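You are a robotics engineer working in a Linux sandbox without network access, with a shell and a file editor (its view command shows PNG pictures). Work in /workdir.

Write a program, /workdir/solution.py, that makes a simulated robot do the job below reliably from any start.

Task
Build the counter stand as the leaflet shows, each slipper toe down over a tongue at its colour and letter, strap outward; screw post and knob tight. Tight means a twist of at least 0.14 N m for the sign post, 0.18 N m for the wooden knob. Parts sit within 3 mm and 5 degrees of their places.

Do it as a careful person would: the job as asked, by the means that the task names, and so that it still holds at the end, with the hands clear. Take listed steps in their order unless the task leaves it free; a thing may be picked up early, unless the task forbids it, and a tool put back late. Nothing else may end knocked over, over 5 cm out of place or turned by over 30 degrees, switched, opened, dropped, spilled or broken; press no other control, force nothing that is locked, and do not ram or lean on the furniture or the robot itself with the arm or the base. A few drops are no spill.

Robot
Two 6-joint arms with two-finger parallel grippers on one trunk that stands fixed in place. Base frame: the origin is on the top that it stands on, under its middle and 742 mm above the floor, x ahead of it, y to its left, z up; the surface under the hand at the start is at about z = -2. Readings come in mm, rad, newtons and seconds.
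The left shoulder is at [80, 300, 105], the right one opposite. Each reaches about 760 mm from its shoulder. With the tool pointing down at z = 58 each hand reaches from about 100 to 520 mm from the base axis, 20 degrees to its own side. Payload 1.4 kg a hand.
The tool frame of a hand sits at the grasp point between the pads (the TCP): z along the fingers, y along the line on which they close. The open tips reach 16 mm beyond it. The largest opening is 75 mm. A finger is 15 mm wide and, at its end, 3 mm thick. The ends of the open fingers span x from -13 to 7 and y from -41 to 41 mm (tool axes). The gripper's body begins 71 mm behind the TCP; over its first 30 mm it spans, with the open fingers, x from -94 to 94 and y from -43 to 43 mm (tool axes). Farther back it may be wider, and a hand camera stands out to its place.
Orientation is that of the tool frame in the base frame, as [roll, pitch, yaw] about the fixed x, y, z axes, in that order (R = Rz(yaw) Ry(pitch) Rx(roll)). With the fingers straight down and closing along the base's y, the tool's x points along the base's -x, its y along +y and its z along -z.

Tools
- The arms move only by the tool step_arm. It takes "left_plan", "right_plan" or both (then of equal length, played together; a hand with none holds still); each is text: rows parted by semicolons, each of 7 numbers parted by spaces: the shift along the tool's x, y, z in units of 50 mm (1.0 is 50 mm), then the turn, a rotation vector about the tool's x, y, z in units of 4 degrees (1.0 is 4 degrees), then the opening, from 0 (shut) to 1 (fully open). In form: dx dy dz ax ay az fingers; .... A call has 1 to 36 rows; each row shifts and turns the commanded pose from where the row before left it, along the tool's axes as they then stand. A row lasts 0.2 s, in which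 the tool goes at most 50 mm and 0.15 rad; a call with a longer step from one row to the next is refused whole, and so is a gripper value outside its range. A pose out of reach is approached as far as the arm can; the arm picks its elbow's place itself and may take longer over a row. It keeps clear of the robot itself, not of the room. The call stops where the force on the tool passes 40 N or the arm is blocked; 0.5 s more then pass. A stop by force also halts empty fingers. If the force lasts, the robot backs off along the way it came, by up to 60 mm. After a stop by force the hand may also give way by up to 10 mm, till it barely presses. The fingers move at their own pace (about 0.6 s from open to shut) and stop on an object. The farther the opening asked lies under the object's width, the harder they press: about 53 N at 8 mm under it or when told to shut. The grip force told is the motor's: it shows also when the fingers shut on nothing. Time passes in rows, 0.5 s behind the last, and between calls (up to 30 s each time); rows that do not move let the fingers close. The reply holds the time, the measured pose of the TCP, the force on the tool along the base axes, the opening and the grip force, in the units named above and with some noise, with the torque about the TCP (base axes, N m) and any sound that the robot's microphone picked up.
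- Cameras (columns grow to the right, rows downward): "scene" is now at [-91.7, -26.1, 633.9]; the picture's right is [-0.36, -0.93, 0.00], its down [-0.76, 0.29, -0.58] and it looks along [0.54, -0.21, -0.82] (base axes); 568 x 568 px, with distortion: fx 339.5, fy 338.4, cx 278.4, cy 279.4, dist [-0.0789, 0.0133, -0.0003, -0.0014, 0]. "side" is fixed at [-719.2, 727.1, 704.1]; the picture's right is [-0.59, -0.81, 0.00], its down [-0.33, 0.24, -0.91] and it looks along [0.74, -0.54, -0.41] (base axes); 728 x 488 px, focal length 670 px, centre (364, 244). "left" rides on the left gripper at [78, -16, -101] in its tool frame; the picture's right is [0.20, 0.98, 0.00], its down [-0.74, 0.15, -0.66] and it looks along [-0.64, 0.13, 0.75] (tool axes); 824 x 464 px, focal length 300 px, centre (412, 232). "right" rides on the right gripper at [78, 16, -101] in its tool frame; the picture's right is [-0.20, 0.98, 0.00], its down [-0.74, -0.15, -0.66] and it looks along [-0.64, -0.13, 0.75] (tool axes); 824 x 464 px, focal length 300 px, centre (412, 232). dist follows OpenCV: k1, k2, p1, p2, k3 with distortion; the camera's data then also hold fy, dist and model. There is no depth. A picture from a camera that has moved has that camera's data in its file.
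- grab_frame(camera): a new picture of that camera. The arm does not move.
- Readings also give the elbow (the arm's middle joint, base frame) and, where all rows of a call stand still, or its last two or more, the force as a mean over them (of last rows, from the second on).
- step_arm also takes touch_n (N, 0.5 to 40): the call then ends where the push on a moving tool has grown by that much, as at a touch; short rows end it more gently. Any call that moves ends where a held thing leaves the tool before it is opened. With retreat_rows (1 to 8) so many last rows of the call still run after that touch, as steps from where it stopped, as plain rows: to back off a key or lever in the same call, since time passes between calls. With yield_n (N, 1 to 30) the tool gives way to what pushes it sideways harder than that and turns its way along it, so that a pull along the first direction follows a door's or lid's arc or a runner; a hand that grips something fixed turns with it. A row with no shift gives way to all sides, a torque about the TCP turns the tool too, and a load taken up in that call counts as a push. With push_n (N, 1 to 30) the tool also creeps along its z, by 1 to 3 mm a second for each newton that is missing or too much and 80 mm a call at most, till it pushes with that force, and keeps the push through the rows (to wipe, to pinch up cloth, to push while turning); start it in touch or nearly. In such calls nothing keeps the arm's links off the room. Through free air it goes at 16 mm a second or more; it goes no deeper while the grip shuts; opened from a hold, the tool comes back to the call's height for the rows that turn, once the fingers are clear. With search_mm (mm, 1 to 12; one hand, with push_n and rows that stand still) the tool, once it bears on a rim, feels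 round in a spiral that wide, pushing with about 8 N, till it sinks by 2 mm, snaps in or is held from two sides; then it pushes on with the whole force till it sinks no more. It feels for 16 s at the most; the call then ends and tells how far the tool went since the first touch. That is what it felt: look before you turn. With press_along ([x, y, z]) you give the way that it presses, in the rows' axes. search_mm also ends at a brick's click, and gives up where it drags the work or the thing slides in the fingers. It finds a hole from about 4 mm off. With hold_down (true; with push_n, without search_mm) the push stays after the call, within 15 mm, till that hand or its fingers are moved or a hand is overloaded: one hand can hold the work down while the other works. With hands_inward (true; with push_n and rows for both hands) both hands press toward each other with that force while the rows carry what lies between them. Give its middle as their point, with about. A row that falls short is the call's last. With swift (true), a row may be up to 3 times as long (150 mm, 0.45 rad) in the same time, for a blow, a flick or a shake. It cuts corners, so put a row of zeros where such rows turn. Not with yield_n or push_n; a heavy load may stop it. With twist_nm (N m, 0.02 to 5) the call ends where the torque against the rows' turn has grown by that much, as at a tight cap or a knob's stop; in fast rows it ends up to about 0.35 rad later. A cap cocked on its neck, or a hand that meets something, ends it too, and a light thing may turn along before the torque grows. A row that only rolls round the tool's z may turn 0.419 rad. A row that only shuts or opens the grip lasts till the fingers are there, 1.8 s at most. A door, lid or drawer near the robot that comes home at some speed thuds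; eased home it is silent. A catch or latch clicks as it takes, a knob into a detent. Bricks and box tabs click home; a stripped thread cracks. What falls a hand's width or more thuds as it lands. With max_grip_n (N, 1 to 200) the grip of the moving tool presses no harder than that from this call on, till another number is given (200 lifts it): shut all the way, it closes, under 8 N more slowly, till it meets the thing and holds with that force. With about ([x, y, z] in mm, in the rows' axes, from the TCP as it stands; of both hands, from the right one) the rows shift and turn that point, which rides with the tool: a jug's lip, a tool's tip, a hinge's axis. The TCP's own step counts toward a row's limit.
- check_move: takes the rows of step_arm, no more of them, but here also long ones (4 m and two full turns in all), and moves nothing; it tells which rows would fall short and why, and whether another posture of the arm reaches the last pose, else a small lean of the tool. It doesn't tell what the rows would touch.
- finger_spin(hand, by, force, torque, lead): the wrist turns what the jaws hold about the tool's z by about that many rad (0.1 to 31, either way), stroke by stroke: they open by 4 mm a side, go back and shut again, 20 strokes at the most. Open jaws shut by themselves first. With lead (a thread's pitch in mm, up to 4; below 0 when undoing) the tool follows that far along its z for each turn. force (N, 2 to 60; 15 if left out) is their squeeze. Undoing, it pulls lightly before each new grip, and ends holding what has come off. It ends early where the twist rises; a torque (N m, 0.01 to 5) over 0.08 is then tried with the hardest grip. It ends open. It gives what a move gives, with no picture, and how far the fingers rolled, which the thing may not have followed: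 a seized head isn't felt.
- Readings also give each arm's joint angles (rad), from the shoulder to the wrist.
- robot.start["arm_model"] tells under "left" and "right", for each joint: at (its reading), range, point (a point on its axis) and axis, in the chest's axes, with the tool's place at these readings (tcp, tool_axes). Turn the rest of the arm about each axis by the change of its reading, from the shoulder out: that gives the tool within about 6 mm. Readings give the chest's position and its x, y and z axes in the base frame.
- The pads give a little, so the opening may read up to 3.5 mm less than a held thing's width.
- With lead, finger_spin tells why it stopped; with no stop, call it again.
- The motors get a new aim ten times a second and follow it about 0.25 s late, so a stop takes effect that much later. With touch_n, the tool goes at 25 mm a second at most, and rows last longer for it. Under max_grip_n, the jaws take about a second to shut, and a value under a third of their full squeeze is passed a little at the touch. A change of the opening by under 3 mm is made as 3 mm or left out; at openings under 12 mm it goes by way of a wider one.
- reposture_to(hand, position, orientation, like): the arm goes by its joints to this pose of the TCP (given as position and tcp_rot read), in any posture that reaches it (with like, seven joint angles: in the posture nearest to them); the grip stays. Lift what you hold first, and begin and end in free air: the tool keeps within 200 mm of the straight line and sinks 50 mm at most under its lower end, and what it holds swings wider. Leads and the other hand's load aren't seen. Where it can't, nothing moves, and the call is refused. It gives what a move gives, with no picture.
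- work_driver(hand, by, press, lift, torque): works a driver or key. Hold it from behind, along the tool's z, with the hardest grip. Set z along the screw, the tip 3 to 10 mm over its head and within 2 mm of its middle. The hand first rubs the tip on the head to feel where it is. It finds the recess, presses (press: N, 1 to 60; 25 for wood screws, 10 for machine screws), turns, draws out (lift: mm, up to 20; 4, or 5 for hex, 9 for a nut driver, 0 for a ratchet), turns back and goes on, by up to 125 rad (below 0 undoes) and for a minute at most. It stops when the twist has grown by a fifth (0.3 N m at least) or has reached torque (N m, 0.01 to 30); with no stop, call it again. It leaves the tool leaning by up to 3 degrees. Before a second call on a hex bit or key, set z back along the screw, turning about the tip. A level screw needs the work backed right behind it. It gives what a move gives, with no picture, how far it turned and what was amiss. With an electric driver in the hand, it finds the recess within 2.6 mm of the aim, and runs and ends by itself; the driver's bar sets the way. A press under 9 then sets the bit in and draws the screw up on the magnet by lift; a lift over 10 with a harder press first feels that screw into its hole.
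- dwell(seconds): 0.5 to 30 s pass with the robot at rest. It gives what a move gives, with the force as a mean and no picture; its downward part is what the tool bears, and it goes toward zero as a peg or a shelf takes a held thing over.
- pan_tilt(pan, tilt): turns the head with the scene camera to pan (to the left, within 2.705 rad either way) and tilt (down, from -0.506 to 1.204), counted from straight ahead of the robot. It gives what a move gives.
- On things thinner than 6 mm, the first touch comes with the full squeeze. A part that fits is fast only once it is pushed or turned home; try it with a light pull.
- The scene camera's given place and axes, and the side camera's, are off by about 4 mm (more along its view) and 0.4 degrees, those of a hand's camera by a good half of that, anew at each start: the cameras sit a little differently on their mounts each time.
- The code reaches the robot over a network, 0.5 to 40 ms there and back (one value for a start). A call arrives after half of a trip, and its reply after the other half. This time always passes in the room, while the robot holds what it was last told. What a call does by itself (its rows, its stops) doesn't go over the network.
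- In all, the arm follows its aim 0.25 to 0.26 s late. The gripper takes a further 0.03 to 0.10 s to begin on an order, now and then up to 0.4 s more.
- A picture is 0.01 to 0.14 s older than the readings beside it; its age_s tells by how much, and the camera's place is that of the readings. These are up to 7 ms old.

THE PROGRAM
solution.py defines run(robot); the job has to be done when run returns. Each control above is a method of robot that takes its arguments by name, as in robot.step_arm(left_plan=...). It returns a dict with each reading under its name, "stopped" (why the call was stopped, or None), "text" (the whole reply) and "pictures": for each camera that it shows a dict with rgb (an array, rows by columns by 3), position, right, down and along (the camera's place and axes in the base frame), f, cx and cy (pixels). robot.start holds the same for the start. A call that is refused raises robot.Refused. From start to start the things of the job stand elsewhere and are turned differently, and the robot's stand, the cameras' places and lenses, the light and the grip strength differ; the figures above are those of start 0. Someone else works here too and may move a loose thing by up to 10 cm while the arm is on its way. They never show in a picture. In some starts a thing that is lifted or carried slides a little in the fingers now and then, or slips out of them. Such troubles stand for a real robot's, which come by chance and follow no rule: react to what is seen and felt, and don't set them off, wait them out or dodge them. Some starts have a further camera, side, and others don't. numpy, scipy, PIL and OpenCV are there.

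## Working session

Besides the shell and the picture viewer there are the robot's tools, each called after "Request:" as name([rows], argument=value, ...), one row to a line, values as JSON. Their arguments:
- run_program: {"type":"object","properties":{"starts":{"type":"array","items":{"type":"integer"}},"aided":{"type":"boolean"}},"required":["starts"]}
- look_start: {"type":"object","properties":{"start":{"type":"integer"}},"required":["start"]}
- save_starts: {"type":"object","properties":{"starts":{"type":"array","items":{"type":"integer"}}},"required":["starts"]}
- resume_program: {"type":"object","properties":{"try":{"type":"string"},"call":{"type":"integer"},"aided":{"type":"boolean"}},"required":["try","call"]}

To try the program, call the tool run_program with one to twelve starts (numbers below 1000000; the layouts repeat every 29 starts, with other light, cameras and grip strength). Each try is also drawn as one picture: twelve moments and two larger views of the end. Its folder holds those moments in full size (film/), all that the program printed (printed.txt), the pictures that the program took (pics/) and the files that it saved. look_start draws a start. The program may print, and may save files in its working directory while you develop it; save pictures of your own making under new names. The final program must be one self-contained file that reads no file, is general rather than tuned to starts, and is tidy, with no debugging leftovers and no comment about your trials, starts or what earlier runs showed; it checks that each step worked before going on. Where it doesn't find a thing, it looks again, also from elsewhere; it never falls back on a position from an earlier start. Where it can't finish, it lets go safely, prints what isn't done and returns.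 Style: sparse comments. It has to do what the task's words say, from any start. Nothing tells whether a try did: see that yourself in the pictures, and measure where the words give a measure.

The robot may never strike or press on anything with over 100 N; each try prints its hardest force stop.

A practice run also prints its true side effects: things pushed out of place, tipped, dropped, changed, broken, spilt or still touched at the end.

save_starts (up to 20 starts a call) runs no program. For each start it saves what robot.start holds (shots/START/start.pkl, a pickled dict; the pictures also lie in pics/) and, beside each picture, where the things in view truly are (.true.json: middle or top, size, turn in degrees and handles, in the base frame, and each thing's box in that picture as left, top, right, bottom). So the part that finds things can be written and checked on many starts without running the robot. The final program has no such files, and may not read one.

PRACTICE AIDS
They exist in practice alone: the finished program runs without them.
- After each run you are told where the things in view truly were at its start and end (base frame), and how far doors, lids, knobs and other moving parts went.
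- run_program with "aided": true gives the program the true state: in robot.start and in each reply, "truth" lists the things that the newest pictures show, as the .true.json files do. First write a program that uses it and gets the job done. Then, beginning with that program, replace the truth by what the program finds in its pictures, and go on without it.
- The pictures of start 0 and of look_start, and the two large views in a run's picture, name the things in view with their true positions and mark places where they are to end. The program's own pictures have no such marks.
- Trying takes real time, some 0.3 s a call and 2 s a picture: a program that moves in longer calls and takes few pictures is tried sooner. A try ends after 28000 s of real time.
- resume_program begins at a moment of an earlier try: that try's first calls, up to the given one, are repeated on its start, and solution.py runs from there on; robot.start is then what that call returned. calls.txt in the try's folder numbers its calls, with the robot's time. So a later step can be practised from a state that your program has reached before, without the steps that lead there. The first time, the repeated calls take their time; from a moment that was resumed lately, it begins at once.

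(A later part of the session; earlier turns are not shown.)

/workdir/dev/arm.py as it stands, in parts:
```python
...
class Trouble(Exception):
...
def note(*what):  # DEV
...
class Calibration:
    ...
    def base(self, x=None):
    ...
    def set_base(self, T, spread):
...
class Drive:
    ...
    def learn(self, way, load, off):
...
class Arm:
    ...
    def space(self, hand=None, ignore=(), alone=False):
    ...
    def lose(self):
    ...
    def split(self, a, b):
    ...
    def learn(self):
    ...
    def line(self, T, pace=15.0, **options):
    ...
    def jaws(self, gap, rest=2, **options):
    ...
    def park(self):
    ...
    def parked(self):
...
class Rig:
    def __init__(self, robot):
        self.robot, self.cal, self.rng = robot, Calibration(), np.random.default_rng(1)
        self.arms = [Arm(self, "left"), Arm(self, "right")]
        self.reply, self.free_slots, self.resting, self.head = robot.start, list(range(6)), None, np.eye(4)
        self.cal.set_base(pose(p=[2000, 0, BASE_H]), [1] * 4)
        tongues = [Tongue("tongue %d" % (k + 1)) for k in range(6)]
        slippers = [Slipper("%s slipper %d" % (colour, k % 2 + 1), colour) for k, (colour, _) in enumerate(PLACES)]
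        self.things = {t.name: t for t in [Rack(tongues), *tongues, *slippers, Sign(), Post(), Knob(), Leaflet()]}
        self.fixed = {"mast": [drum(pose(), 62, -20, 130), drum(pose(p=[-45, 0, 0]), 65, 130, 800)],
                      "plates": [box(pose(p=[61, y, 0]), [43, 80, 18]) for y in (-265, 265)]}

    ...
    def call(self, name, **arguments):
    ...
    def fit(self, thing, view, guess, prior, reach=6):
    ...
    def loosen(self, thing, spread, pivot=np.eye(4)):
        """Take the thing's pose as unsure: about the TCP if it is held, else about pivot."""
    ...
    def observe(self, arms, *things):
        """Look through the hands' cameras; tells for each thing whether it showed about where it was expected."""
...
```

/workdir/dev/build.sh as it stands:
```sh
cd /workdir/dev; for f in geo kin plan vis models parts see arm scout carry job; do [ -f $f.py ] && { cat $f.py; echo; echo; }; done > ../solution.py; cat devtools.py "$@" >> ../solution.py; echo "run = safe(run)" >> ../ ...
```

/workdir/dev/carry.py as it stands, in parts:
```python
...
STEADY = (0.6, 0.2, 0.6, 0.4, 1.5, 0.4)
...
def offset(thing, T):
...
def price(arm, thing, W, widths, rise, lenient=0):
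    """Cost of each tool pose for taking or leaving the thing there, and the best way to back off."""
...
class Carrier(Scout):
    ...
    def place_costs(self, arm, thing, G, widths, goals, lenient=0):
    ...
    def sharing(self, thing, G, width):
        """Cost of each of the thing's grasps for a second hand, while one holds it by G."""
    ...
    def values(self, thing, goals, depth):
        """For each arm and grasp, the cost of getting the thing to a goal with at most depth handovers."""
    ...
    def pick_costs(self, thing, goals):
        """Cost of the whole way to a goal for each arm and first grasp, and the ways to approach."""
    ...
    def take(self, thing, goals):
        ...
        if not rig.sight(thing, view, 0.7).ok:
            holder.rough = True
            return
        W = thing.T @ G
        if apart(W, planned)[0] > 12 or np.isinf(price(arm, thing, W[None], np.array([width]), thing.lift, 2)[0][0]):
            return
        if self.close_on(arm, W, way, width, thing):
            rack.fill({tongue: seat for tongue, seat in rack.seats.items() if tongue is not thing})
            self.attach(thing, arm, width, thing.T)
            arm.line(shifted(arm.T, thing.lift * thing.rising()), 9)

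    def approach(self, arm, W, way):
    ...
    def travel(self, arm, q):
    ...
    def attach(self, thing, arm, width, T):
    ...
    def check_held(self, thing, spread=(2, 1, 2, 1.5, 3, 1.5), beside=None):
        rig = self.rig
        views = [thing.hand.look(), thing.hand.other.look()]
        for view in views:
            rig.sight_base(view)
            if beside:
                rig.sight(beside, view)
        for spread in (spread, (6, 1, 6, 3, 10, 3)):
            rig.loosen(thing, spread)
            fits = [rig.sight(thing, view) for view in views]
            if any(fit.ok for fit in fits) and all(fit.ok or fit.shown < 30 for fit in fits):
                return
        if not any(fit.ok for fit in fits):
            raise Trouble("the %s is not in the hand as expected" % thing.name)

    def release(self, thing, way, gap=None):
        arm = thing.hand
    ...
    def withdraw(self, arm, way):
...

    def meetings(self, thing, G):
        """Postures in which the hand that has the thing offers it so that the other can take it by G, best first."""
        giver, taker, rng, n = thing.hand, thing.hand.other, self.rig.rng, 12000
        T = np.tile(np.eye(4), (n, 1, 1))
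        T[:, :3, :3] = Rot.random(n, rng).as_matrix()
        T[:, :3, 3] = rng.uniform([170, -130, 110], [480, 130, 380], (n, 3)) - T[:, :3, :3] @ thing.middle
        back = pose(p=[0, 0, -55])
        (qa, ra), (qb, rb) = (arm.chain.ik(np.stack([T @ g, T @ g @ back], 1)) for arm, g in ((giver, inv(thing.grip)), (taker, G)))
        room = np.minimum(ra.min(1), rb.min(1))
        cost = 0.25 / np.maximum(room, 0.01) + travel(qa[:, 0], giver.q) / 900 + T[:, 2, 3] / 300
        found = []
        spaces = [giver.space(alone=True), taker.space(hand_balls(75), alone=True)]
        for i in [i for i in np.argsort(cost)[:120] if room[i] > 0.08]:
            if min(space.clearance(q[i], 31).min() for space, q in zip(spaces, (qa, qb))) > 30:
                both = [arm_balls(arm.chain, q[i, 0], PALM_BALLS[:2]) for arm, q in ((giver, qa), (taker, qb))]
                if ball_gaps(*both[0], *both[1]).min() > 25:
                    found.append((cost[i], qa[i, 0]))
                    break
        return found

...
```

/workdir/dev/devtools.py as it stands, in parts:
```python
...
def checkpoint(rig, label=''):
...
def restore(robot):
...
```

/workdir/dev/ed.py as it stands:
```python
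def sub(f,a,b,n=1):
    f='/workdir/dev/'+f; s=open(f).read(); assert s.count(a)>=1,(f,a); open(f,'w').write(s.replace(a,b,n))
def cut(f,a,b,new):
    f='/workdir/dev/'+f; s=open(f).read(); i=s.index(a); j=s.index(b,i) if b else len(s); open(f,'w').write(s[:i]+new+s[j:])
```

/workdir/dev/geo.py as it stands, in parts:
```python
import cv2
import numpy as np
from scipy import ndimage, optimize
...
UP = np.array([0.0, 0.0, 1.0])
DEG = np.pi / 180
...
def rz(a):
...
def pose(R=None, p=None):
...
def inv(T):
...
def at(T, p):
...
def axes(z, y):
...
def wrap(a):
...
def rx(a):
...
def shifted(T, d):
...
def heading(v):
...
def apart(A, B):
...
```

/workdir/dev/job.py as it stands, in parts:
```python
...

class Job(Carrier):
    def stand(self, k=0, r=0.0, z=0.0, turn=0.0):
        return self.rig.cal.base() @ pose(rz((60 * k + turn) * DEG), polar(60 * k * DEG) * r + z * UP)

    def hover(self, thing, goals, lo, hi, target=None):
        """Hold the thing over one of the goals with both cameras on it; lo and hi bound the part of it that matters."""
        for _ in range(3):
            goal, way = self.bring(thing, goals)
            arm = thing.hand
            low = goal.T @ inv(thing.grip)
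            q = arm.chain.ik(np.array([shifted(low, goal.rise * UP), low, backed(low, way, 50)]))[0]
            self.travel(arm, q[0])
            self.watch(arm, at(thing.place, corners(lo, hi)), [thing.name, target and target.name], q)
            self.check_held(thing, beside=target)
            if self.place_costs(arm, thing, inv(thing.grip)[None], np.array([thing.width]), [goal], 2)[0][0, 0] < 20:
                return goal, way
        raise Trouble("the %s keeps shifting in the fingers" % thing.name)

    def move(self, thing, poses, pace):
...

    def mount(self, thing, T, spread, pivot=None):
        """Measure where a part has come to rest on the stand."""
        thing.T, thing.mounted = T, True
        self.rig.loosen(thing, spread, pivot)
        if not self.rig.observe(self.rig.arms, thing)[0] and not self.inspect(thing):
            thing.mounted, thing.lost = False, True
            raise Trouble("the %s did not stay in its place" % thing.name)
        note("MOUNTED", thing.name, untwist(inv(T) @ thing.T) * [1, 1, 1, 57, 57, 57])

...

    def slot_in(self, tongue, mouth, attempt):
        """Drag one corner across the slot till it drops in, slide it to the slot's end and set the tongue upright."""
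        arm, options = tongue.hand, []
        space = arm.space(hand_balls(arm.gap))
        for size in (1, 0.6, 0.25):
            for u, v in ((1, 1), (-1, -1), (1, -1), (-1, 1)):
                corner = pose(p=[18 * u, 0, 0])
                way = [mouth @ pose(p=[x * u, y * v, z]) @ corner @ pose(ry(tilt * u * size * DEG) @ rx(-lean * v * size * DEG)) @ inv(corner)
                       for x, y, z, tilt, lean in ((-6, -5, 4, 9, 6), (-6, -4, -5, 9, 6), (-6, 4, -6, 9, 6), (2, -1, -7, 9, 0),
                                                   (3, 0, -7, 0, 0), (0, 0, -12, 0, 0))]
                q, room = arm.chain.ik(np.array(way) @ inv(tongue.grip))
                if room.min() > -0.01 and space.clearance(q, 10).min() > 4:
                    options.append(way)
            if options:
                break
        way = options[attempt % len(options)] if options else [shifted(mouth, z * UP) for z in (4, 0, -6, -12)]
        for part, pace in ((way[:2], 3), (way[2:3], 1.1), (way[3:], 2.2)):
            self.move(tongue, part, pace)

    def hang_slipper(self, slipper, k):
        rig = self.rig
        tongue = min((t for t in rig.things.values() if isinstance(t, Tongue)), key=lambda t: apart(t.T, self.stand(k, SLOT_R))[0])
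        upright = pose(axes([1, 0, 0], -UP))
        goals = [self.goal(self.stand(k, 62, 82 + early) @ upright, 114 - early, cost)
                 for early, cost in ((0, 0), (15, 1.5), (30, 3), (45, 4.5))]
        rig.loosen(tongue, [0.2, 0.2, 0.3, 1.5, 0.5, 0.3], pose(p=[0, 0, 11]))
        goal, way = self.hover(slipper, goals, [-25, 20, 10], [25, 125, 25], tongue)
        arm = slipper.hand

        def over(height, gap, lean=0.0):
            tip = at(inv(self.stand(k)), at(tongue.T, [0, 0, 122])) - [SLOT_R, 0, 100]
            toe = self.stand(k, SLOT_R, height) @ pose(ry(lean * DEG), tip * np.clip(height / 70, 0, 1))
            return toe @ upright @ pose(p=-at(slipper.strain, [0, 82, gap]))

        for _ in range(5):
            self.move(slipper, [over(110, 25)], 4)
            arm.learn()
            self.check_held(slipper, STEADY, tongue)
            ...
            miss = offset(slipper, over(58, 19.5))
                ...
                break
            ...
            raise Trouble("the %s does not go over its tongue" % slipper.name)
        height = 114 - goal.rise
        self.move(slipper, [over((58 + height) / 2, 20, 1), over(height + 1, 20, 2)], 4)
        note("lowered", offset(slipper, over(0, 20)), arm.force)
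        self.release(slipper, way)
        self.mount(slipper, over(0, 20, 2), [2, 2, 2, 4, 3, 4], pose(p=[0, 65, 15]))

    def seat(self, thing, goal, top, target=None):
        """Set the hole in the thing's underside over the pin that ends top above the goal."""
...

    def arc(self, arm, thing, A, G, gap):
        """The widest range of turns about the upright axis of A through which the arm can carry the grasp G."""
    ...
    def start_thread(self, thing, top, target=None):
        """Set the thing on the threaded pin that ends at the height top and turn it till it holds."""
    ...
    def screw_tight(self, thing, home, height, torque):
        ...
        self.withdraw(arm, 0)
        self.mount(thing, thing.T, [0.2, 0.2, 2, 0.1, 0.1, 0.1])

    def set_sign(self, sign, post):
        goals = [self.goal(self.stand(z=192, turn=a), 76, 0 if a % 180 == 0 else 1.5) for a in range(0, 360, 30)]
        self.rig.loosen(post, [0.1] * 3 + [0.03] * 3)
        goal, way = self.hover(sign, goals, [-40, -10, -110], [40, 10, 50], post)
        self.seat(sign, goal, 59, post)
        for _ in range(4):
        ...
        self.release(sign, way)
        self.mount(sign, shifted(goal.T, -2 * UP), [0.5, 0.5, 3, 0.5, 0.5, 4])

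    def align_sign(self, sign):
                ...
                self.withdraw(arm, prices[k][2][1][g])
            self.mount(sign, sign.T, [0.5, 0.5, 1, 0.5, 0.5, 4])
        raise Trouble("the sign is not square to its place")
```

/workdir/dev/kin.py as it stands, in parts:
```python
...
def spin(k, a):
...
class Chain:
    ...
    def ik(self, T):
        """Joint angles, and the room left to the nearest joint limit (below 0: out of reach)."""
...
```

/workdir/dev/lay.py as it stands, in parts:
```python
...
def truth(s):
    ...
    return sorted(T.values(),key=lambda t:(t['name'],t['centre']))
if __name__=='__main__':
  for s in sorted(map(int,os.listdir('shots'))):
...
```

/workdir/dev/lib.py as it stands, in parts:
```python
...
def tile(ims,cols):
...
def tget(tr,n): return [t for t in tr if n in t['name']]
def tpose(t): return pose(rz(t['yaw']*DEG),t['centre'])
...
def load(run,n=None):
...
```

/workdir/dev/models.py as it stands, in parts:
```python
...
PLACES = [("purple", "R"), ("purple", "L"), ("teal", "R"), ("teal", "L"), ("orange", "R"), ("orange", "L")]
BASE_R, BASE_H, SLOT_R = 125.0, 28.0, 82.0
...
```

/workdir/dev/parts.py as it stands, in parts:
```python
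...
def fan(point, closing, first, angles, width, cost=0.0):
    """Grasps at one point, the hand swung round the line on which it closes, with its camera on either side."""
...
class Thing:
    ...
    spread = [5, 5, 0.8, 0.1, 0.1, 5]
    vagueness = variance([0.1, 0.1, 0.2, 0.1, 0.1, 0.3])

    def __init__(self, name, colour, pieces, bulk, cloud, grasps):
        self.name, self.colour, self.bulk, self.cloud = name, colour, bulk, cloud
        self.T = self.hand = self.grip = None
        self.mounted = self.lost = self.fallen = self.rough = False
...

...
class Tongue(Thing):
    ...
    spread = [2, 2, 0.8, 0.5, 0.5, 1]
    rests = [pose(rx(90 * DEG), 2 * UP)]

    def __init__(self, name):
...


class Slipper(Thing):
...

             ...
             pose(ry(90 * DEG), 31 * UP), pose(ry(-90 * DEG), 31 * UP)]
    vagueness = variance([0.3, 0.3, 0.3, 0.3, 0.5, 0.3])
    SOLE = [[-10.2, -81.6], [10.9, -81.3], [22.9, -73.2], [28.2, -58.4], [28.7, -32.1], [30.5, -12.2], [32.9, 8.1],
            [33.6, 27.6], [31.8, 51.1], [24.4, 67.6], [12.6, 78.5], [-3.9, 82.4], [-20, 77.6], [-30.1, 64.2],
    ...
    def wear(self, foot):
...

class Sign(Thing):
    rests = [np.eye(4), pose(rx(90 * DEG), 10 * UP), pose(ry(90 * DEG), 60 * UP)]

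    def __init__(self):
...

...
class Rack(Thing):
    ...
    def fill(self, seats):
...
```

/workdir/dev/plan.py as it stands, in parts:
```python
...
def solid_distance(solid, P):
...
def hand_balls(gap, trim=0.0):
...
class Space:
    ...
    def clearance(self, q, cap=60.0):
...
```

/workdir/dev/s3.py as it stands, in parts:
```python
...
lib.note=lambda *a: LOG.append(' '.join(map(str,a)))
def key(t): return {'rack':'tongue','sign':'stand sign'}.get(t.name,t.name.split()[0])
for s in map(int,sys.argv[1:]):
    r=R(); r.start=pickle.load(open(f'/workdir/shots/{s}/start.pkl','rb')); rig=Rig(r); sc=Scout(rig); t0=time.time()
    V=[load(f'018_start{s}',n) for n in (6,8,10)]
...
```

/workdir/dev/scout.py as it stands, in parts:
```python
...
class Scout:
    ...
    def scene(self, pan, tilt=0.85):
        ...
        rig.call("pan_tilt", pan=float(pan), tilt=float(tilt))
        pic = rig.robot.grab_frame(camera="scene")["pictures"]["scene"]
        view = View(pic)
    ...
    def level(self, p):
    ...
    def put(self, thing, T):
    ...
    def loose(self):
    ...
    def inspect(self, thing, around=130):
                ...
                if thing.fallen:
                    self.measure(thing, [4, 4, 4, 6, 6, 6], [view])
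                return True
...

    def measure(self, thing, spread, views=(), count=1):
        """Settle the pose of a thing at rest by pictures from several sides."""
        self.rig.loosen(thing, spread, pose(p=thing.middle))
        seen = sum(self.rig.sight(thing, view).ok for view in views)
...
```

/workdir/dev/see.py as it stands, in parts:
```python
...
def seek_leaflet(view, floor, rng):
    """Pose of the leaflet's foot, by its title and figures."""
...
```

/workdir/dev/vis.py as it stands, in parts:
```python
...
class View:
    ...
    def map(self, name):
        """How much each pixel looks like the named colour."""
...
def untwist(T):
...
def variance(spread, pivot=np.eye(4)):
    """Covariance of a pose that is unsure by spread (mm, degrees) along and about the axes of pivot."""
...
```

View /workdir/start0/pics/000_scene.png

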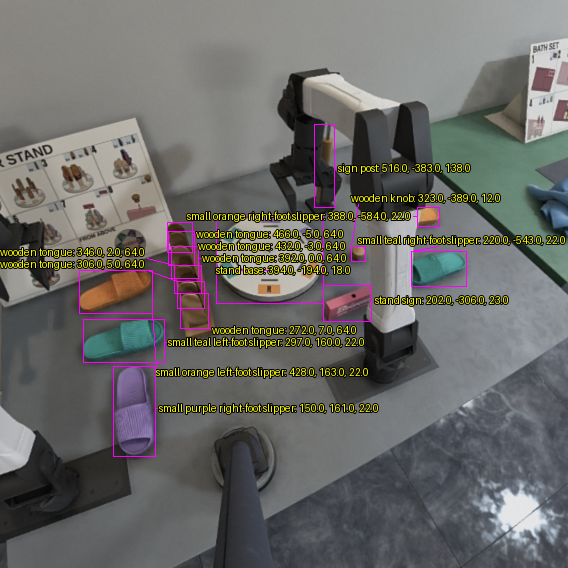

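```bash
cd /workdir/dev; cat > e.py <<'EOF'
from ed import *
sub('parts.py','self.T = self.hand = self.grip = None','self.T = self.hand = self.grip = self.source = self.home = None')
sub('carry.py','''            self.attach(thing, arm, width, thing.T)
            arm.line(''','''            self.attach(thing, arm, width, thing.T)
            thing.source, thing.misses = thing.T, 0 * thing.misses
            arm.line(''')
sub('carry.py','''    def meetings(self''','''    def put_down(self, thing):
        """Lay what a hand holds on a free spot of the table."""
        rig, arm, n = self.rig, thing.hand, 1500
        rests = rig.rng.integers(isinstance(thing, Post) * 2, len(thing.rests), n)
        T = np.tile(np.eye(4), (n, 1, 1))
        T[:, :3, :3] = spin(2, rig.rng.uniform(0, 2 * np.pi, n))
        T[:, :3, 3] = rig.rng.uniform([140, -520, rig.floor + 1], [480, 520, rig.floor + 1], (n, 3))
        T = T @ np.array([pose(p=at(rest, thing.middle) * [-1, -1, 0]) @ rest for rest in thing.rests])[rests]
        P = thing.cloud[:, :3] @ np.swapaxes(T[:, :3, :3], 1, 2) + T[:, None, :3, 3]
        room = np.min([(solid_distance(s, P) - thing.cloud[:, 3]).min(1) for s in arm.space().solids], 0)
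        cost, ways = price(arm, thing, T @ inv(thing.grip), np.full(n, thing.width), 30)
        cost += np.where(room > 15, 60 / np.maximum(room, 1), np.inf) + (rests > 0)
        k = cost.argmin()
        if np.isinf(cost[k]):
            raise Trouble("no room to put the %s down" % thing.name)
        note("PUT DOWN", thing.name, T[k, :3, 3], rests[k], cost[k])
        self.travel(arm, arm.chain.ik(shifted(T[k], 30 * UP) @ inv(thing.grip))[0])
        arm.line(shifted(T[k], -3 * UP) @ inv(thing.grip), 5)
        self.release(thing, ways[k])
        thing.fallen = thing.rough = True

    def meetings(self''')
sub('carry.py','''        if not any(fit.ok for fit in fits):
            raise Trouble("the %s is not in the hand as expected" % thing.name)''','''        if not any(fit.ok for fit in fits):
            if thing.hand.gap < 0.3 * thing.width:
                thing.hand.lose()
            raise Trouble("the %s is not in the hand as expected" % thing.name)''')
cut('job.py','    def mount(self','    def slot_in(','''    def mount(self, thing, T):
        """Measure where a part has come to rest on the stand."""
        thing.T, thing.mounted, thing.lost = T, True, False
        self.rig.loosen(thing, *thing.play)
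        if not self.rig.observe(self.rig.arms, thing)[0] and not self.measure(thing, *thing.play):
            thing.mounted, thing.lost, thing.home = False, True, None
            raise Trouble("the %s did not stay in its place" % thing.name)
        note("MOUNTED", thing.name, untwist(inv(T) @ thing.T) * [1, 1, 1, 57, 57, 57])

    def set_tongue(self, k):
        goals = [self.goal(self.stand(k, SLOT_R, -17, turn), 38) for turn in (90, -90)]
        rack = self.rig.things["rack"]
        if k not in self.tongues or self.tongues[k] in rack.seats:
            self.tongues[k] = min(rack.seats, key=lambda tongue: self.pick_costs(tongue, goals)[0].min())
        if not self.tongues[k].mounted:
            self.insert(self.tongues[k], goals)
        self.rig.free_slots.remove(k)

    def insert(self, tongue, goals):
        goal, way = self.hover(tongue, goals, [-18, 0, -18], [18, 0, 50])
        arm, tongue.home = tongue.hand, shifted(goal.T, -5 * UP)
        for attempt in range(10):
            mouth = shifted(goal.T, 17 * UP)
            self.move(tongue, [shifted(mouth, 9 * UP)], 5)
            arm.learn()
            self.check_held(tongue, STEADY)
            self.slot_in(tongue, shifted(goal.T, 17 * UP), attempt)
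            note("slot", attempt, offset(tongue, mouth))
            if offset(tongue, mouth)[2] < -6:
                self.move(tongue, [shifted(mouth, -22 * UP)], 3)
                if offset(tongue, mouth)[2] < -13:
                    break
        else:
            raise Trouble("the %s does not go into its slot" % tongue.name)
        self.release(tongue, way)
        self.mount(tongue, shifted(goal.T, -5 * UP))

''')
sub('job.py','''class Job(Carrier):
''','''class Job(Carrier):
    def __init__(self, rig):
        super().__init__(rig)
        self.tongues, self.slippers = {}, {}

''')
sub('job.py','''    def hang_slipper(self, slipper, k):
        rig = self.rig
        tongue = min((t for t in rig.things.values() if isinstance(t, Tongue)), key=lambda t: apart(t.T, self.stand(k, SLOT_R))[0])
''','''    def set_slipper(self, k):
        colour, foot = PLACES[k]
        if k not in self.slippers:
            pair = [t for t in self.rig.things.values() if isinstance(t, Slipper) and t.colour == colour]
            for slipper, side in zip(sorted(pair, key=lambda t: t.rightness), "LR"):
                self.slippers[PLACES.index((colour, side))] = slipper
                slipper.rightness = 99 if side == "R" else -99
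                slipper.wear(side)
        if not self.slippers[k].mounted:
            self.hang(self.slippers[k], k)

    def hang(self, slipper, k):
        rig, tongue = self.rig, self.tongues[k]
''')
cut('job.py','''        height = 114 - goal.rise''','    def seat(','''        height = 114 - goal.rise
        self.move(slipper, [over((58 + height) / 2, 20), over(height + 1, 20.5)], 4)
        note("lowered", offset(slipper, over(0, 20.5)), arm.force)
        self.release(slipper, way)
        self.mount(slipper, over(0, 20.5))

''')
sub('job.py','''        for _ in range(5):
            self.move(slipper, [over(110''','''        slipper.home = over(0, 20.5)
        for _ in range(5):
            self.move(slipper, [over(110''')
sub('job.py','self.mount(thing, thing.T, [0.2, 0.2, 2, 0.1, 0.1, 0.1])','self.mount(thing, thing.T)')
sub('job.py','self.mount(sign, shifted(goal.T, -2 * UP), [0.5, 0.5, 3, 0.5, 0.5, 4])','self.mount(sign, shifted(goal.T, -2 * UP))')
sub('job.py','self.mount(sign, sign.T, [0.5, 0.5, 1, 0.5, 0.5, 4])','self.mount(sign, sign.T)')
sub('job.py','''    def set_sign(self, sign, post):
''','''    def thread_sign(self, sign, post):
''')
sub('job.py','''        self.seat(sign, goal, 59, post)''','''        sign.home = shifted(goal.T, -2 * UP)
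        self.seat(sign, goal, 59, post)''')
open('job.py','a').write('''
    def set_post(self):
        post = self.rig.things["post"]
        if not post.mounted:
            self.start_thread(post, 12)
        self.screw_tight(post, 0, 174, 0.24)

    def set_sign(self):
        sign = self.rig.things["sign"]
        if not sign.mounted:
            self.thread_sign(sign, self.rig.things["post"])
        self.align_sign(sign)

    def set_knob(self):
        knob, sign = self.rig.things["knob"], self.rig.things["sign"]
        if not knob.mounted:
            self.start_thread(knob, 251, sign)
        self.screw_tight(knob, 240, 22, 0.24)

    def steps(self):
        yield "looking over the table", self.survey, ()
        for k in sorted(range(6), key=lambda k: -self.stand(k, SLOT_R)[0, 3]):
            yield "the tongue at %s %s" % PLACES[k], self.set_tongue, (k,)
        for k in (4, 5, 0, 1, 2, 3):
            yield "the slipper at %s %s" % PLACES[k], self.set_slipper, (k,)
        yield "the post", self.set_post, ()
        yield "the sign", self.set_sign, ()
        yield "the knob", self.set_knob, ()

    def recover(self):
        """Free the hands, and see where a part that has left them has got to."""
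        for arm in self.rig.arms:
            if arm.space().clearance(arm.q)[0] < 4:
                if arm.held:
                    self.withdraw(arm, 1)
                else:
                    arm.jaws(max(arm.opening, arm.gap + 10))
                    self.withdraw(arm, 0)
        for thing in self.loose():
            if thing.lost and thing.source is not None:
                last, source, thing.source = thing.T, thing.source, None
                if thing.home is not None and np.hypot(*(last - thing.home)[:2, 3]) < 15:
                    with suppress(Trouble):
                        self.mount(thing, thing.home)
                elif np.hypot(*(last - source)[:2, 3]) < 15 and not thing.fallen:
                    thing.T, thing.lost = source, False
                    thing.lost = not self.measure(thing, [2, 2, 1, 1.5, 1.5, 3])
                if thing.lost:
                    thing.fallen = True
                    thing.T = pose(p=[*at(last, thing.middle)[:2], self.level(last[:3, 3]) + 20]) @ pose(thing.rests[-1][:3, :3]) @ pose(p=-thing.middle)

    def attempt(self, step, arguments):
        for k in range(6):
            try:
                if k:
                    self.recover()
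                for arm in self.rig.arms:
                    if k in (2, 4) and arm.held:
                        self.put_down(arm.held)
                return step(*arguments)
            except (Trouble, self.rig.robot.Refused) as trouble:
                note("TROUBLE", trouble)
                reason = str(trouble)
        return reason

    def clear_hands(self):
        with suppress(Trouble, self.rig.robot.Refused):
            self.recover()
        for arm in sorted(self.rig.arms, key=lambda arm: not arm.held):
            with suppress(Trouble, self.rig.robot.Refused):
                if arm.held:
                    self.put_down(arm.held)
                arm.park()


def run(robot):
    job, reason = Job(Rig(robot)), None
    for name, step, arguments in job.steps():
        reason = reason or job.attempt(step, arguments)
        if reason:
            print("Not done:", name)
    job.clear_hands()
    print("Stopped: " + reason if reason else "The stand is built.")
''')
sub('geo.py','import cv2\n','from contextlib import suppress\n\nimport cv2\n')
sub('scout.py','''    def measure(self, thing, spread, views=(), count=1):
        """Settle the pose of a thing at rest by pictures from several sides."""
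        self.rig.loosen(thing, spread, pose(p=thing.middle))''','''    def measure(self, thing, spread, pivot=np.eye(4), views=(), count=1):
        """Settle the pose of a thing at rest by pictures from several sides."""
        self.rig.loosen(thing, spread, pivot)''')
sub('scout.py','self.measure(thing, [4, 4, 4, 6, 6, 6], [view])','self.measure(thing, [4, 4, 4, 6, 6, 6], pose(p=thing.middle), [view])')
sub('parts.py','''    vagueness = variance([0.1, 0.1, 0.2, 0.1, 0.1, 0.3])
''','''    play = [0.2, 0.2, 2, 0.1, 0.1, 0.1], np.eye(4)
    vagueness = variance([0.1, 0.1, 0.2, 0.1, 0.1, 0.3])
''')
sub('parts.py','''    rests = [pose(rx(90 * DEG), 2 * UP)]
''','''    play = [0.3, 0.3, 3, 2, 1, 0.7], pose(p=[0, 0, 11])
    rests = [pose(rx(90 * DEG), 2 * UP)]
''')
sub('parts.py','''    vagueness = variance([0.3, 0.3, 0.3, 0.3, 0.5, 0.3])
''','''    play = [2, 2, 2, 4, 3, 4], pose(p=[0, 65, 15])
    vagueness = variance([0.3, 0.3, 0.3, 0.3, 0.5, 0.3])
''')
sub('parts.py','''class Sign(Thing):
''','''class Sign(Thing):
    play = [0.5, 0.5, 3, 0.5, 0.5, 4], np.eye(4)
''')
sub('job.py','''        rig.loosen(tongue, [0.2, 0.2, 0.3, 1.5, 0.5, 0.3], pose(p=[0, 0, 11]))
''','')
sub('job.py','''        self.rig.loosen(post, [0.1] * 3 + [0.03] * 3)
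''','')
sub('job.py','''        rig, tongue = self.rig, self.tongues[k]
''','''        tongue = self.tongues[k]
''')
sub('job.py','''            self.check_held(thing, beside=target)
''','''            if target:
                self.rig.loosen(target, np.multiply(target.play[0], [0.6, 0.6, 0.1, 0.6, 0.4, 0.4]), target.play[1])
            self.check_held(thing, beside=target)
''')
EOF
python3 e.py; cat > t15.py <<'EOF'
def true(rig, key=''):
    robot = rig.robot
    if not robot.start.get('truth') and not robot.truth: return
    B = rig.cal.base(); rig.call('pan_tilt', pan=heading(B[:3, 3]), tilt=.8); robot.grab_frame(camera='scene')
    if tget('base'): rig.B0 = shifted(tpose(tget('base')[0]), [0, 0, 8])
    for t in tget(key) if hasattr(rig, 'B0') else []:
        p = at(inv(rig.B0), t['centre'])
        if np.hypot(*p[:2]) < 130:
            k = round(heading(p) / DEG / 60) % 6; p = rz(-k * 60 * DEG) @ p if np.hypot(*p[:2]) > 30 else p
            note('TRUE', t['name'], k, p, 'yaw', (t['yaw'] - heading(rig.B0[:3, 0]) / DEG + 15) % 30 - 15, 'tilt', t['tilt'])
def run(robot):
    rig = restore(robot) if '_CP' in globals() else Rig(robot)
    job = Job(rig); done = getattr(rig, 'done', 0); th = rig.things
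    job.tongues, job.slippers = ({k: th[n] for k, n in d.items()} for d in getattr(rig, 'jobstate', ({}, {})))
    for i, (name, step, a) in enumerate(job.steps()):
        if i < done: continue
        rig.tag, rig.done, rig.jobstate = name, i, [{k: t.name for k, t in d.items()} for d in (job.tongues, job.slippers)]
        checkpoint(rig, '%s cpu %d' % (name, time.process_time()))
        reason = job.attempt(step, a)
        if i > 5: true(rig, name.split()[1] if i > 12 or i == 6 else name.split()[3])
        if reason: print('STOP', name, reason); break
    job.clear_hands(); note('END'); true(rig)
EOF
sh build.sh t15.py && echo ok
cat > f2.py <<'EOF'
from lib import *
from lay import truth
import sys
class R0:
    Refused=Exception
def setup(s):
    r=R0(); r.start=pickle.load(open(f'/workdir/shots/{s}/start.pkl','rb')); rig=Rig(r); tr=truth(s); th=rig.things
    b=tget(tr,'base')[0]; rig.cal.set_base(shifted(tpose(b),[0,0,8]),[1]*4)
    def P(t): return shifted(tpose(t),[0,0,-t['size'][2]/2])
    job=Job(rig)
    for k,(c,f) in enumerate(PLACES):
        o=th['%s slipper %d'%(c,k%2+1)]; o.wear(f); job.slippers[k]=o
        for t in tget(tr,c+(' left' if f=='L' else ' right')): o.T=P(t)
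    for n,key in (('post','post'),('sign','stand sign'),('knob','knob')):
        for t in tget(tr,key): job.put(th[n],P(t))
    ts=tget(tr,'tongue'); job.put(th['rack'],pose(rz(ts[0]['yaw']*DEG),np.mean([t['centre'] for t in ts],0)-66*UP))
    v=View(r.start['pictures']['scene']); val,T=seek_leaflet(v,rig.floor,rig.rng)
    if val>.18: th['leaflet'].T=T
    for a in rig.arms: a.reading=a.parked(); a.chain.lo=a.chain.lo+.03; a.chain.hi=a.chain.hi-.03
    return rig,job,len(ts),val
def route(job,o,goals):
    if o.T is None: o.T=goals[0].T; return '?'
    rig=job.rig; total,ways=job.pick_costs(o,goals); k,g=np.unravel_index(total.argmin(),total.shape)
    def end(s,goal=goals[0]):
        if o.hand: o.hand.held=None
        o.hand=None; o.T=goal.T; return s
    if np.isinf(total[k,g]):
        pk=min(price(a,o,o.T@o.grasps,o.widths,o.lift)[0].min() for a in rig.arms); pl=np.min(job.values(o,goals,0))
        return end('NO(%.1f,%.1f)'%(pk,pl))
    arm=rig.arms[k]; s=''
    for _ in range(4):
        o.hand,arm.held,o.grip,o.width=arm,o,inv(o.grasps[g]),o.widths[g]; s+=arm.name[0]+('' if o.costs[g]<.35 and o.width!=18.4 else '[%d]'%o.width); arm.gap=o.width
        cost,_=job.place_costs(arm,o,inv(o.grip)[None],np.array([o.width]),goals); limit=cost.min()
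        if limit>=6:
            total=job.sharing(o,inv(o.grip),o.width)+job.values(o,goals,1)[rig.arms.index(arm.other)]; best=(limit+1,None,None)
            for h in np.argsort(total)[:40]:
                if total[h]+1.5<best[0]: best=min([best]+[(total[h]+c,h,q) for c,q in job.meetings(o,o.grasps[h])],key=lambda b:b[0])
            if best[1] is not None: arm.held=None; arm=arm.other; g=best[1]; continue
        goal=goals[int(cost.argmin())]
        return end(s+('%.0f'%limit if np.isfinite(limit) else 'STUCK')+('^%d'%(114-goal.rise) if isinstance(o,Slipper) and goal.rise<114 else '')+('t' if isinstance(o,Sign) and goal.cost else ''),goals[0] if not isinstance(o,Tongue) else goal)
    return end(s+'LOOP')
if __name__=='__main__':
  for s in map(int,sys.argv[1:]):
    rig,job,nt,val=setup(s); th=rig.things; out=[]; rack=th['rack']; t0=time.time()
    for k in sorted(range(6),key=lambda k:-job.stand(k,82)[0,3]):
        goals=[job.goal(job.stand(k,SLOT_R,-17,turn),38) for turn in (90,-90)]
        o=min(rack.seats,key=lambda t:job.pick_costs(t,goals)[0].min()); out.append(route(job,o,goals)); rack.fill({t:T for t,T in rack.seats.items() if t is not o}); o.T=shifted(o.T,-5*UP)
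    out.append('|'); upright=pose(axes([1,0,0],-UP))
    for k in (4,5,0,1,2,3):
        out.append(route(job,job.slippers[k],[job.goal(job.stand(k,62,82+e)@upright,114-e,c) for e,c in ((0,0),(15,1.5),(30,3),(45,4.5))]))
    out.append('|')
    def screw(o,home,height):
        A=job.stand(z=home+2); w=o.widths[0]
        return '%d'%(max(np.subtract(*job.arc(a,o,A,G,w+18)) for a in rig.arms for G,_,_ in fan([0,0,height],[0,1,0],-UP,o.swings,w))/DEG)
    out.append(route(job,th['post'],[job.goal(job.stand(z=6,turn=a),26,twist=70*DEG) for a in range(0,360,15)])+'/'+screw(th['post'],0,174))
    out.append(route(job,th['sign'],[job.goal(job.stand(z=192,turn=a),76,0 if a%180==0 else 1.5) for a in range(0,360,30)]))
    out.append(route(job,th['knob'],[job.goal(job.stand(z=245,turn=a),26,twist=70*DEG) for a in range(0,360,15)])+'/'+screw(th['knob'],240,22))
    print(s,rig.cal.base()[:2,3].round(),nt,'%.2f'%val,' '.join(out),'%ds'%(time.time()-t0),flush=True)
EOF
export OMP_NUM_THREADS=1 OPENBLAS_NUM_THREADS=1; (timeout 550 python3 f2.py 0 1 2 3 4 5 6 7 8 9 10 11 41 13 14 > /tmp/fa.txt 2>&1 &  timeout 550 python3 f2.py 15 16 17 18 19 20 21 22 23 24 25 26 27 28 > /tmp/fb.txt 2>&1; wait); cat /tmp/fa.txt /tmp/fb.txt
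```

```text
ok
0 [ 394. -194.] 6 0.19 r0 r0 r0 l0 r0 l0 | r3 lr[64]l[18]4^30 lr[18]1 NO(inf,3.3) r[64]l[18]0 l1 | r1/126 r5t r4/113 7s
1 [402. 194.] 6 0.35 l1 r0 l0 l0 r0 r1 | r0 lr[64]l2 lr[64]l2 NO(inf,0.7) rl[18]1 l1 | l1/131 l1 l5/119 6s
2 [ 406. -135.] 6 0.20 r0 l1 r0 r0 l0 r0 | rl[18]1 l[64]r2 lr[18]1 r[64]lr[18]1 rl[18]0 l1 | r1/132 rl0 r5/119 8s
3 [ 366. -195.] 6 0.26 l0 r0 r0 r0 r0 l0 | r[64]l1 lr2 l[64]3^15 NO(inf,0.5) r1 lr[18]1 | r1/125 r2t r5/113 5s
4 [ 360. -126.] 6 0.19 r0 r0 r0 r1 l0 l0 | rl[64]r[18]0 l[64]r2 lr[18]1 rl[64]r5^15 rl[18]0 l1 | r1/132 r3t r5/114 8s
5 [519. 129.] 6 0.36 l1 l0 l[36]1 l0 l0 l0 | rl[18]2 l[64]r[18]4^30 lr6^45 rl[18]1 l1 lr[18]l1 | l1/125 rl0 NO(0.4,1.1)/119 9s
6 [376. 105.] 6 0.05 l1 r0 l0 l1 l0 l1 | r[64]l1 lrl[18]1 lr[64]l[18]1 rl4^30 rl[18]0 lrl[18]1 | r1/132 rl2t l5/120 9s
7 [ 538. -187.] 6 0.28 r1 r0 r0 r0 r0 r0 | r1 l[64]r1 lr[18]1 r[64]lr[18]4^30 rl[18]1 l1 | r1/132 rl1 NO(1.0,1.2)/119 5s
8 [355. 122.] 6 0.06 l0 l1 r0 l1 l1 l1 | r[64]l1 l[64]r1 lr[18]1 rl4^30 rl[18]1 l[64]4^15 | r1/132 l3t l3/114 5s
9 [400. 150.] 6 0.36 l0 l0 l0 l0 l1 l0 | r0 NO(inf,1.8) lr[18]4^30 rl[18]0 l1 l4^15 | l1/132 l1 l5/119 5s
10 [ 551. -207.] 6 0.24 r0 r0 l1 r0 r0 r0 | r1 lr[18]2^15 l[64]r5^30 NO(inf,0.8) rl[64]r[18]0 l[64]r1 | r1/125 rl[50]1 NO(0.5,1.4)/114 6s
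11 [ 362. -169.] 6 0.22 r0 l0 r0 r0 l0 l0 | rl[18]1 l[64]r1 lr[18]1 NO(inf,1.7) r[64]lr4^30 l1 | r1/126 r2t r5/114 6s
41 [422. 163.] 6 0.35 l0 l0 l0 l1 l0 l0 | r[64]l1 NO(inf,0.5) lr[18]4^30 NO(inf,3.8) rl[18]1 lrl[18]1 | l1/131 l2t l3/120 6s
13 [370. 180.] 6 0.31 l0 l0 l[4]0 l1 l0 l1 | rl[64]r[18]0 l[64]r[18]1 lr[64]l[18]1 rl4^30 rl[18]1 lrl[18]1 | l1/126 NO(inf,0.6) l5/114 10s
14 [ 369. -143.] 6 0.30 l0 l0 r0 r0 l0 l0 | r1 lr[18]1 lr2 NO(inf,0.7) rl[64]r[18]0 l1 | r1/132 rl1 r3/120 8s
15 [522. 144.] 6 0.07 lr[4]l0 l0 r1 r1 l0 l1 | rl[18]0 l1 l1 NO(inf,1.3) lr[18]4^30 NO(0.6,inf) | l1/126 l1 NO(0.4,1.1)/119 8s
16 [ 390. -157.] 6 0.26 r0 r0 r0 r0 l0 l0 | r[64]2 lr2 lr[18]2 r[64]lr[18]1 rl[18]1 l1 | r1/132 r3t r3/119 6s
17 [360. 161.] 6 0.05 r0 l1 l1 l1 l1 l1 | r[64]l1 l[64]r[18]1 lr[64]l[18]1 r[64]l4^30 rl[18]1 lr[64]l[18]1 | r2/126 l2t l5/114 7s
18 [375. 205.] 6 0.29 l0 l0 l0 l0 l0 l1 | r[64]l1 l[64]2 lr[64]l[18]1 NO(inf,2.7) rl[18]1 lrl[18]1 | l1/126 l3t l5/113 7s
19 [408. 137.] 6 0.04 r0 l1 l1 l0 l0 r1 | r[64]l1 lrl[18]1 lr[18]2^15 NO(inf,2.9) NO(inf,0.7) lr[64]l[18]1 | l1/132 l2t NO(0.4,1.2)/120 8s
20 [ 279. -208.] 6 0.25 r0 l0 l0 l0 l0 l0 | r[64]l[18]0 lr[18]1 r[64]lr2 NO(inf,0.7) rl[64]r[18]1 lr[64]l[18]2^15 | r2/114 NO(inf,1.1) r6/102 9s
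21 [418. 173.] 6 0.35 l0 l1 l0 l1 l0 l0 | r0 lr[18]2^15 lr[18]4^30 rl[18]1 l1 lr[18]2^15 | l1/131 lr1 l5/119 6s
22 [303. 133.] 6 0.10 r0 l1 r0 l1 l[36]1 l1 | r[64]l1 lr[18]1 lr[18]2 r[64]l4^30 r[64]l[18]0 lr[64]lr[64]LOOP | r1/126 lr[50]2t l5/120 11s
23 [368. 265.] 6 0.34 l0 l0 l0 l0 l0 l1 | rl1 l[64]r5^30 lr[64]l[18]1 rl[64]r[18]0 r[64]3^15 lr[64]l[18]1 | l1/126 l3t l5/107 8s
24 [393. 236.] 6 0.33 l0 l0 l0 l0 l0 l0 | l[64]r[18]0 l[64]r[18]1 lr[18]4^30 NO(inf,3.9) rl[18]1 lr[64]l[18]2 | l1/126 l3t l5/113 6s
25 [374. 160.] 6 0.05 r0 l1 l1 l1 l1 r1 | r[64]l1 lr[18]3 lr[18]3^15 r[64]l4^30 rl[18]1 lrl[18]1 | l1/131 l3t l5/114 6s
26 [ 344. -181.] 6 0.31 r0 r0 l0 r0 l0 l0 | rl[64]r[18]1 l[64]r1 lr[18]1 NO(inf,1.3) r[64]lr3 l1 | r1/131 r3t r5/108 6s
27 [287. 230.] 6 0.33 l1 l1 l0 l1 l1 l1 | r0 lr[18]2^15 lr[18]4^30 rl[18]1 lr[18]1 lr[18]2^15 | r2/113 l1 l6/90 5s
28 [366. 133.] 6 0.35 l0 l0 l0 l1 l0 l1 | rl1 l[64]r4^30 lr[64]l[18]3^15 rl[64]r[18]0 r1 l[64]rl[18]1 | l1/132 lr0 l3/114 11s
```

```bash
cd /workdir/dev; cat > f3.py <<'EOF'
from f2 import *
for s in [0,1,3,9,10,11,41,13,14,15,18,19,20,24,26]:
    rig,job,nt,val=setup(s)
    for o in [*job.slippers.values(),rig.things['sign']]:
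        if o.T is None: continue
        pk=min(price(a,o,o.T@o.grasps,o.widths,o.lift)[0].min() for a in rig.arms)
        if np.isinf(pk):
            out=[]
            for a in rig.arms:
                q,room=a.chain.ik(o.T@o.grasps); ok=room>0
                d=o.T[:3,3]-a.chain.foot
                out.append('%s d=%d toe=%d room %.2f n=%d'%(a.name[0],np.hypot(*d[:2]),wrap(heading(o.T[:3,1])-heading(d))/DEG,room.max(),ok.sum()))
                if ok.any():
                    c=np.array([a.space(hand_balls(min(w+10,75),7),[o.name],True).clearance(qq)[0] for qq,w in zip(q[ok],o.widths[ok])])
                    out.append('clear %s'%np.sort(c)[::-1][:3].round())
                    out.append('len %s'%[round(price(a,o,o.T@o.grasps,o.widths,o.lift,l)[0].min(),1) for l in (2,5)])
            print(s,o.name,o.T[:2,3].round(),*out)
EOF
python3 f3.py
```

```text
0 purple slipper 2 [ 573. -595.] l d=1031 toe=-36 room -1.83 n=0 r d=591 toe=-67 room 0.33 n=17 clear [-41. -41. -41.] len [np.float64(inf), np.float64(inf)]
1 purple slipper 2 [590. -61.] l d=641 toe=138 room 0.62 n=9 clear [ -6. -30. -41.] len [np.float64(inf), np.float64(inf)] r d=581 toe=79 room 0.36 n=11 clear [-41. -41. -41.] len [np.float64(inf), np.float64(inf)]
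3 purple slipper 2 [ 581. -572.] l d=1015 toe=-34 room -1.66 n=0 r d=587 toe=-66 room 0.30 n=19 clear [-22. -40. -41.] len [np.float64(inf), np.float64(inf)]
9 orange slipper 2 [526. 629.] l d=570 toe=-130 room 0.71 n=18 clear [7. 6. 6.] len [np.float64(inf), np.float64(inf)] r d=1039 toe=-158 room -2.42 n=0
10 purple slipper 2 [ 608. -578.] l d=1034 toe=-113 room -2.60 n=0 r d=614 toe=-145 room 0.82 n=11 clear [ 6. -6. -6.] len [np.float64(inf), np.float64(inf)]
11 purple slipper 2 [ 677. -422.] l d=949 toe=-39 room -1.03 n=0 r d=628 toe=-77 room 0.44 n=17 clear [-41. -41. -41.] len [np.float64(inf), np.float64(inf)]
41 purple slipper 2 [ 588. -108.] l d=667 toe=103 room 0.44 n=11 clear [-41. -41. -41.] len [np.float64(inf), np.float64(inf)] r d=561 toe=46 room 0.79 n=30 clear [8. 7. 7.] len [np.float64(2.4), np.float64(1.4)]
41 orange slipper 2 [514. 561.] l d=523 toe=-126 room 0.77 n=24 clear [8. 8. 7.] len [np.float64(2.3), np.float64(1.4)] r d=973 toe=-159 room -1.69 n=0
13 orange slipper 2 [471. 594.] l d=505 toe=-128 room 0.85 n=23 clear [8. 8. 7.] len [np.float64(2.1), np.float64(1.2)] r d=983 toe=-158 room -1.82 n=0
13 sign [623. 139.] l d=585 toe=-164 room 0.43 n=48 clear [-25. -27. -33.] len [np.float64(inf), np.float64(inf)] r d=713 toe=142 room 0.44 n=31 clear [-25. -25. -25.] len [np.float64(inf), np.float64(inf)]
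14 purple slipper 2 [ 462. -634.] l d=1016 toe=-66 room -1.92 n=0 r d=522 toe=-93 room 0.25 n=5 clear [-41. -41. -41.] len [np.float64(inf), np.float64(inf)]
15 purple slipper 2 [ 623. -190.] l d=746 toe=-41 room 0.44 n=19 clear [-41. -41. -41.] len [np.float64(inf), np.float64(inf)] r d=573 toe=-94 room 0.33 n=12 clear [-41. -41. -41.] len [np.float64(inf), np.float64(inf)]
18 purple slipper 2 [ 578. -195.] l d=716 toe=-134 room 0.14 n=2 clear [-41. -96.] len [np.float64(inf), np.float64(inf)] r d=528 toe=170 room 1.21 n=15 clear [9. 8. 8.] len [np.float64(1.9), np.float64(1.0)]
19 purple slipper 2 [ 566. -258.] l d=753 toe=-35 room 0.44 n=23 clear [-41. -41. -41.] len [np.float64(inf), np.float64(inf)] r d=507 toe=-87 room 0.17 n=14 clear [10. 10.  9.] len [np.float64(inf), np.float64(inf)]
19 teal slipper 1 [ 156. -282.] l d=589 toe=176 room 1.12 n=10 clear [7. 6. 6.] len [np.float64(inf), np.float64(inf)] r d=97 toe=85 room 0.44 n=78 clear [ 6. -1. -1.] len [np.float64(inf), np.float64(inf)]
20 purple slipper 2 [ 467. -647.] l d=1030 toe=-62 room -2.03 n=0 r d=534 toe=-88 room 0.23 n=7 clear [-41. -41. -41.] len [np.float64(inf), np.float64(inf)]
24 purple slipper 2 [ 568. -156.] l d=682 toe=-163 room 0.87 n=6 clear [ -6. -30. -54.] len [np.float64(inf), np.float64(inf)] r d=528 toe=139 room 0.96 n=21 clear [8. 8. 7.] len [np.float64(2.0), np.float64(1.1)]
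26 purple slipper 2 [ 551. -552.] l d=983 toe=-47 room -1.42 n=0 r d=551 toe=-80 room 0.28 n=5 clear [-41. -41. -41.] len [np.float64(inf), np.float64(inf)]
```

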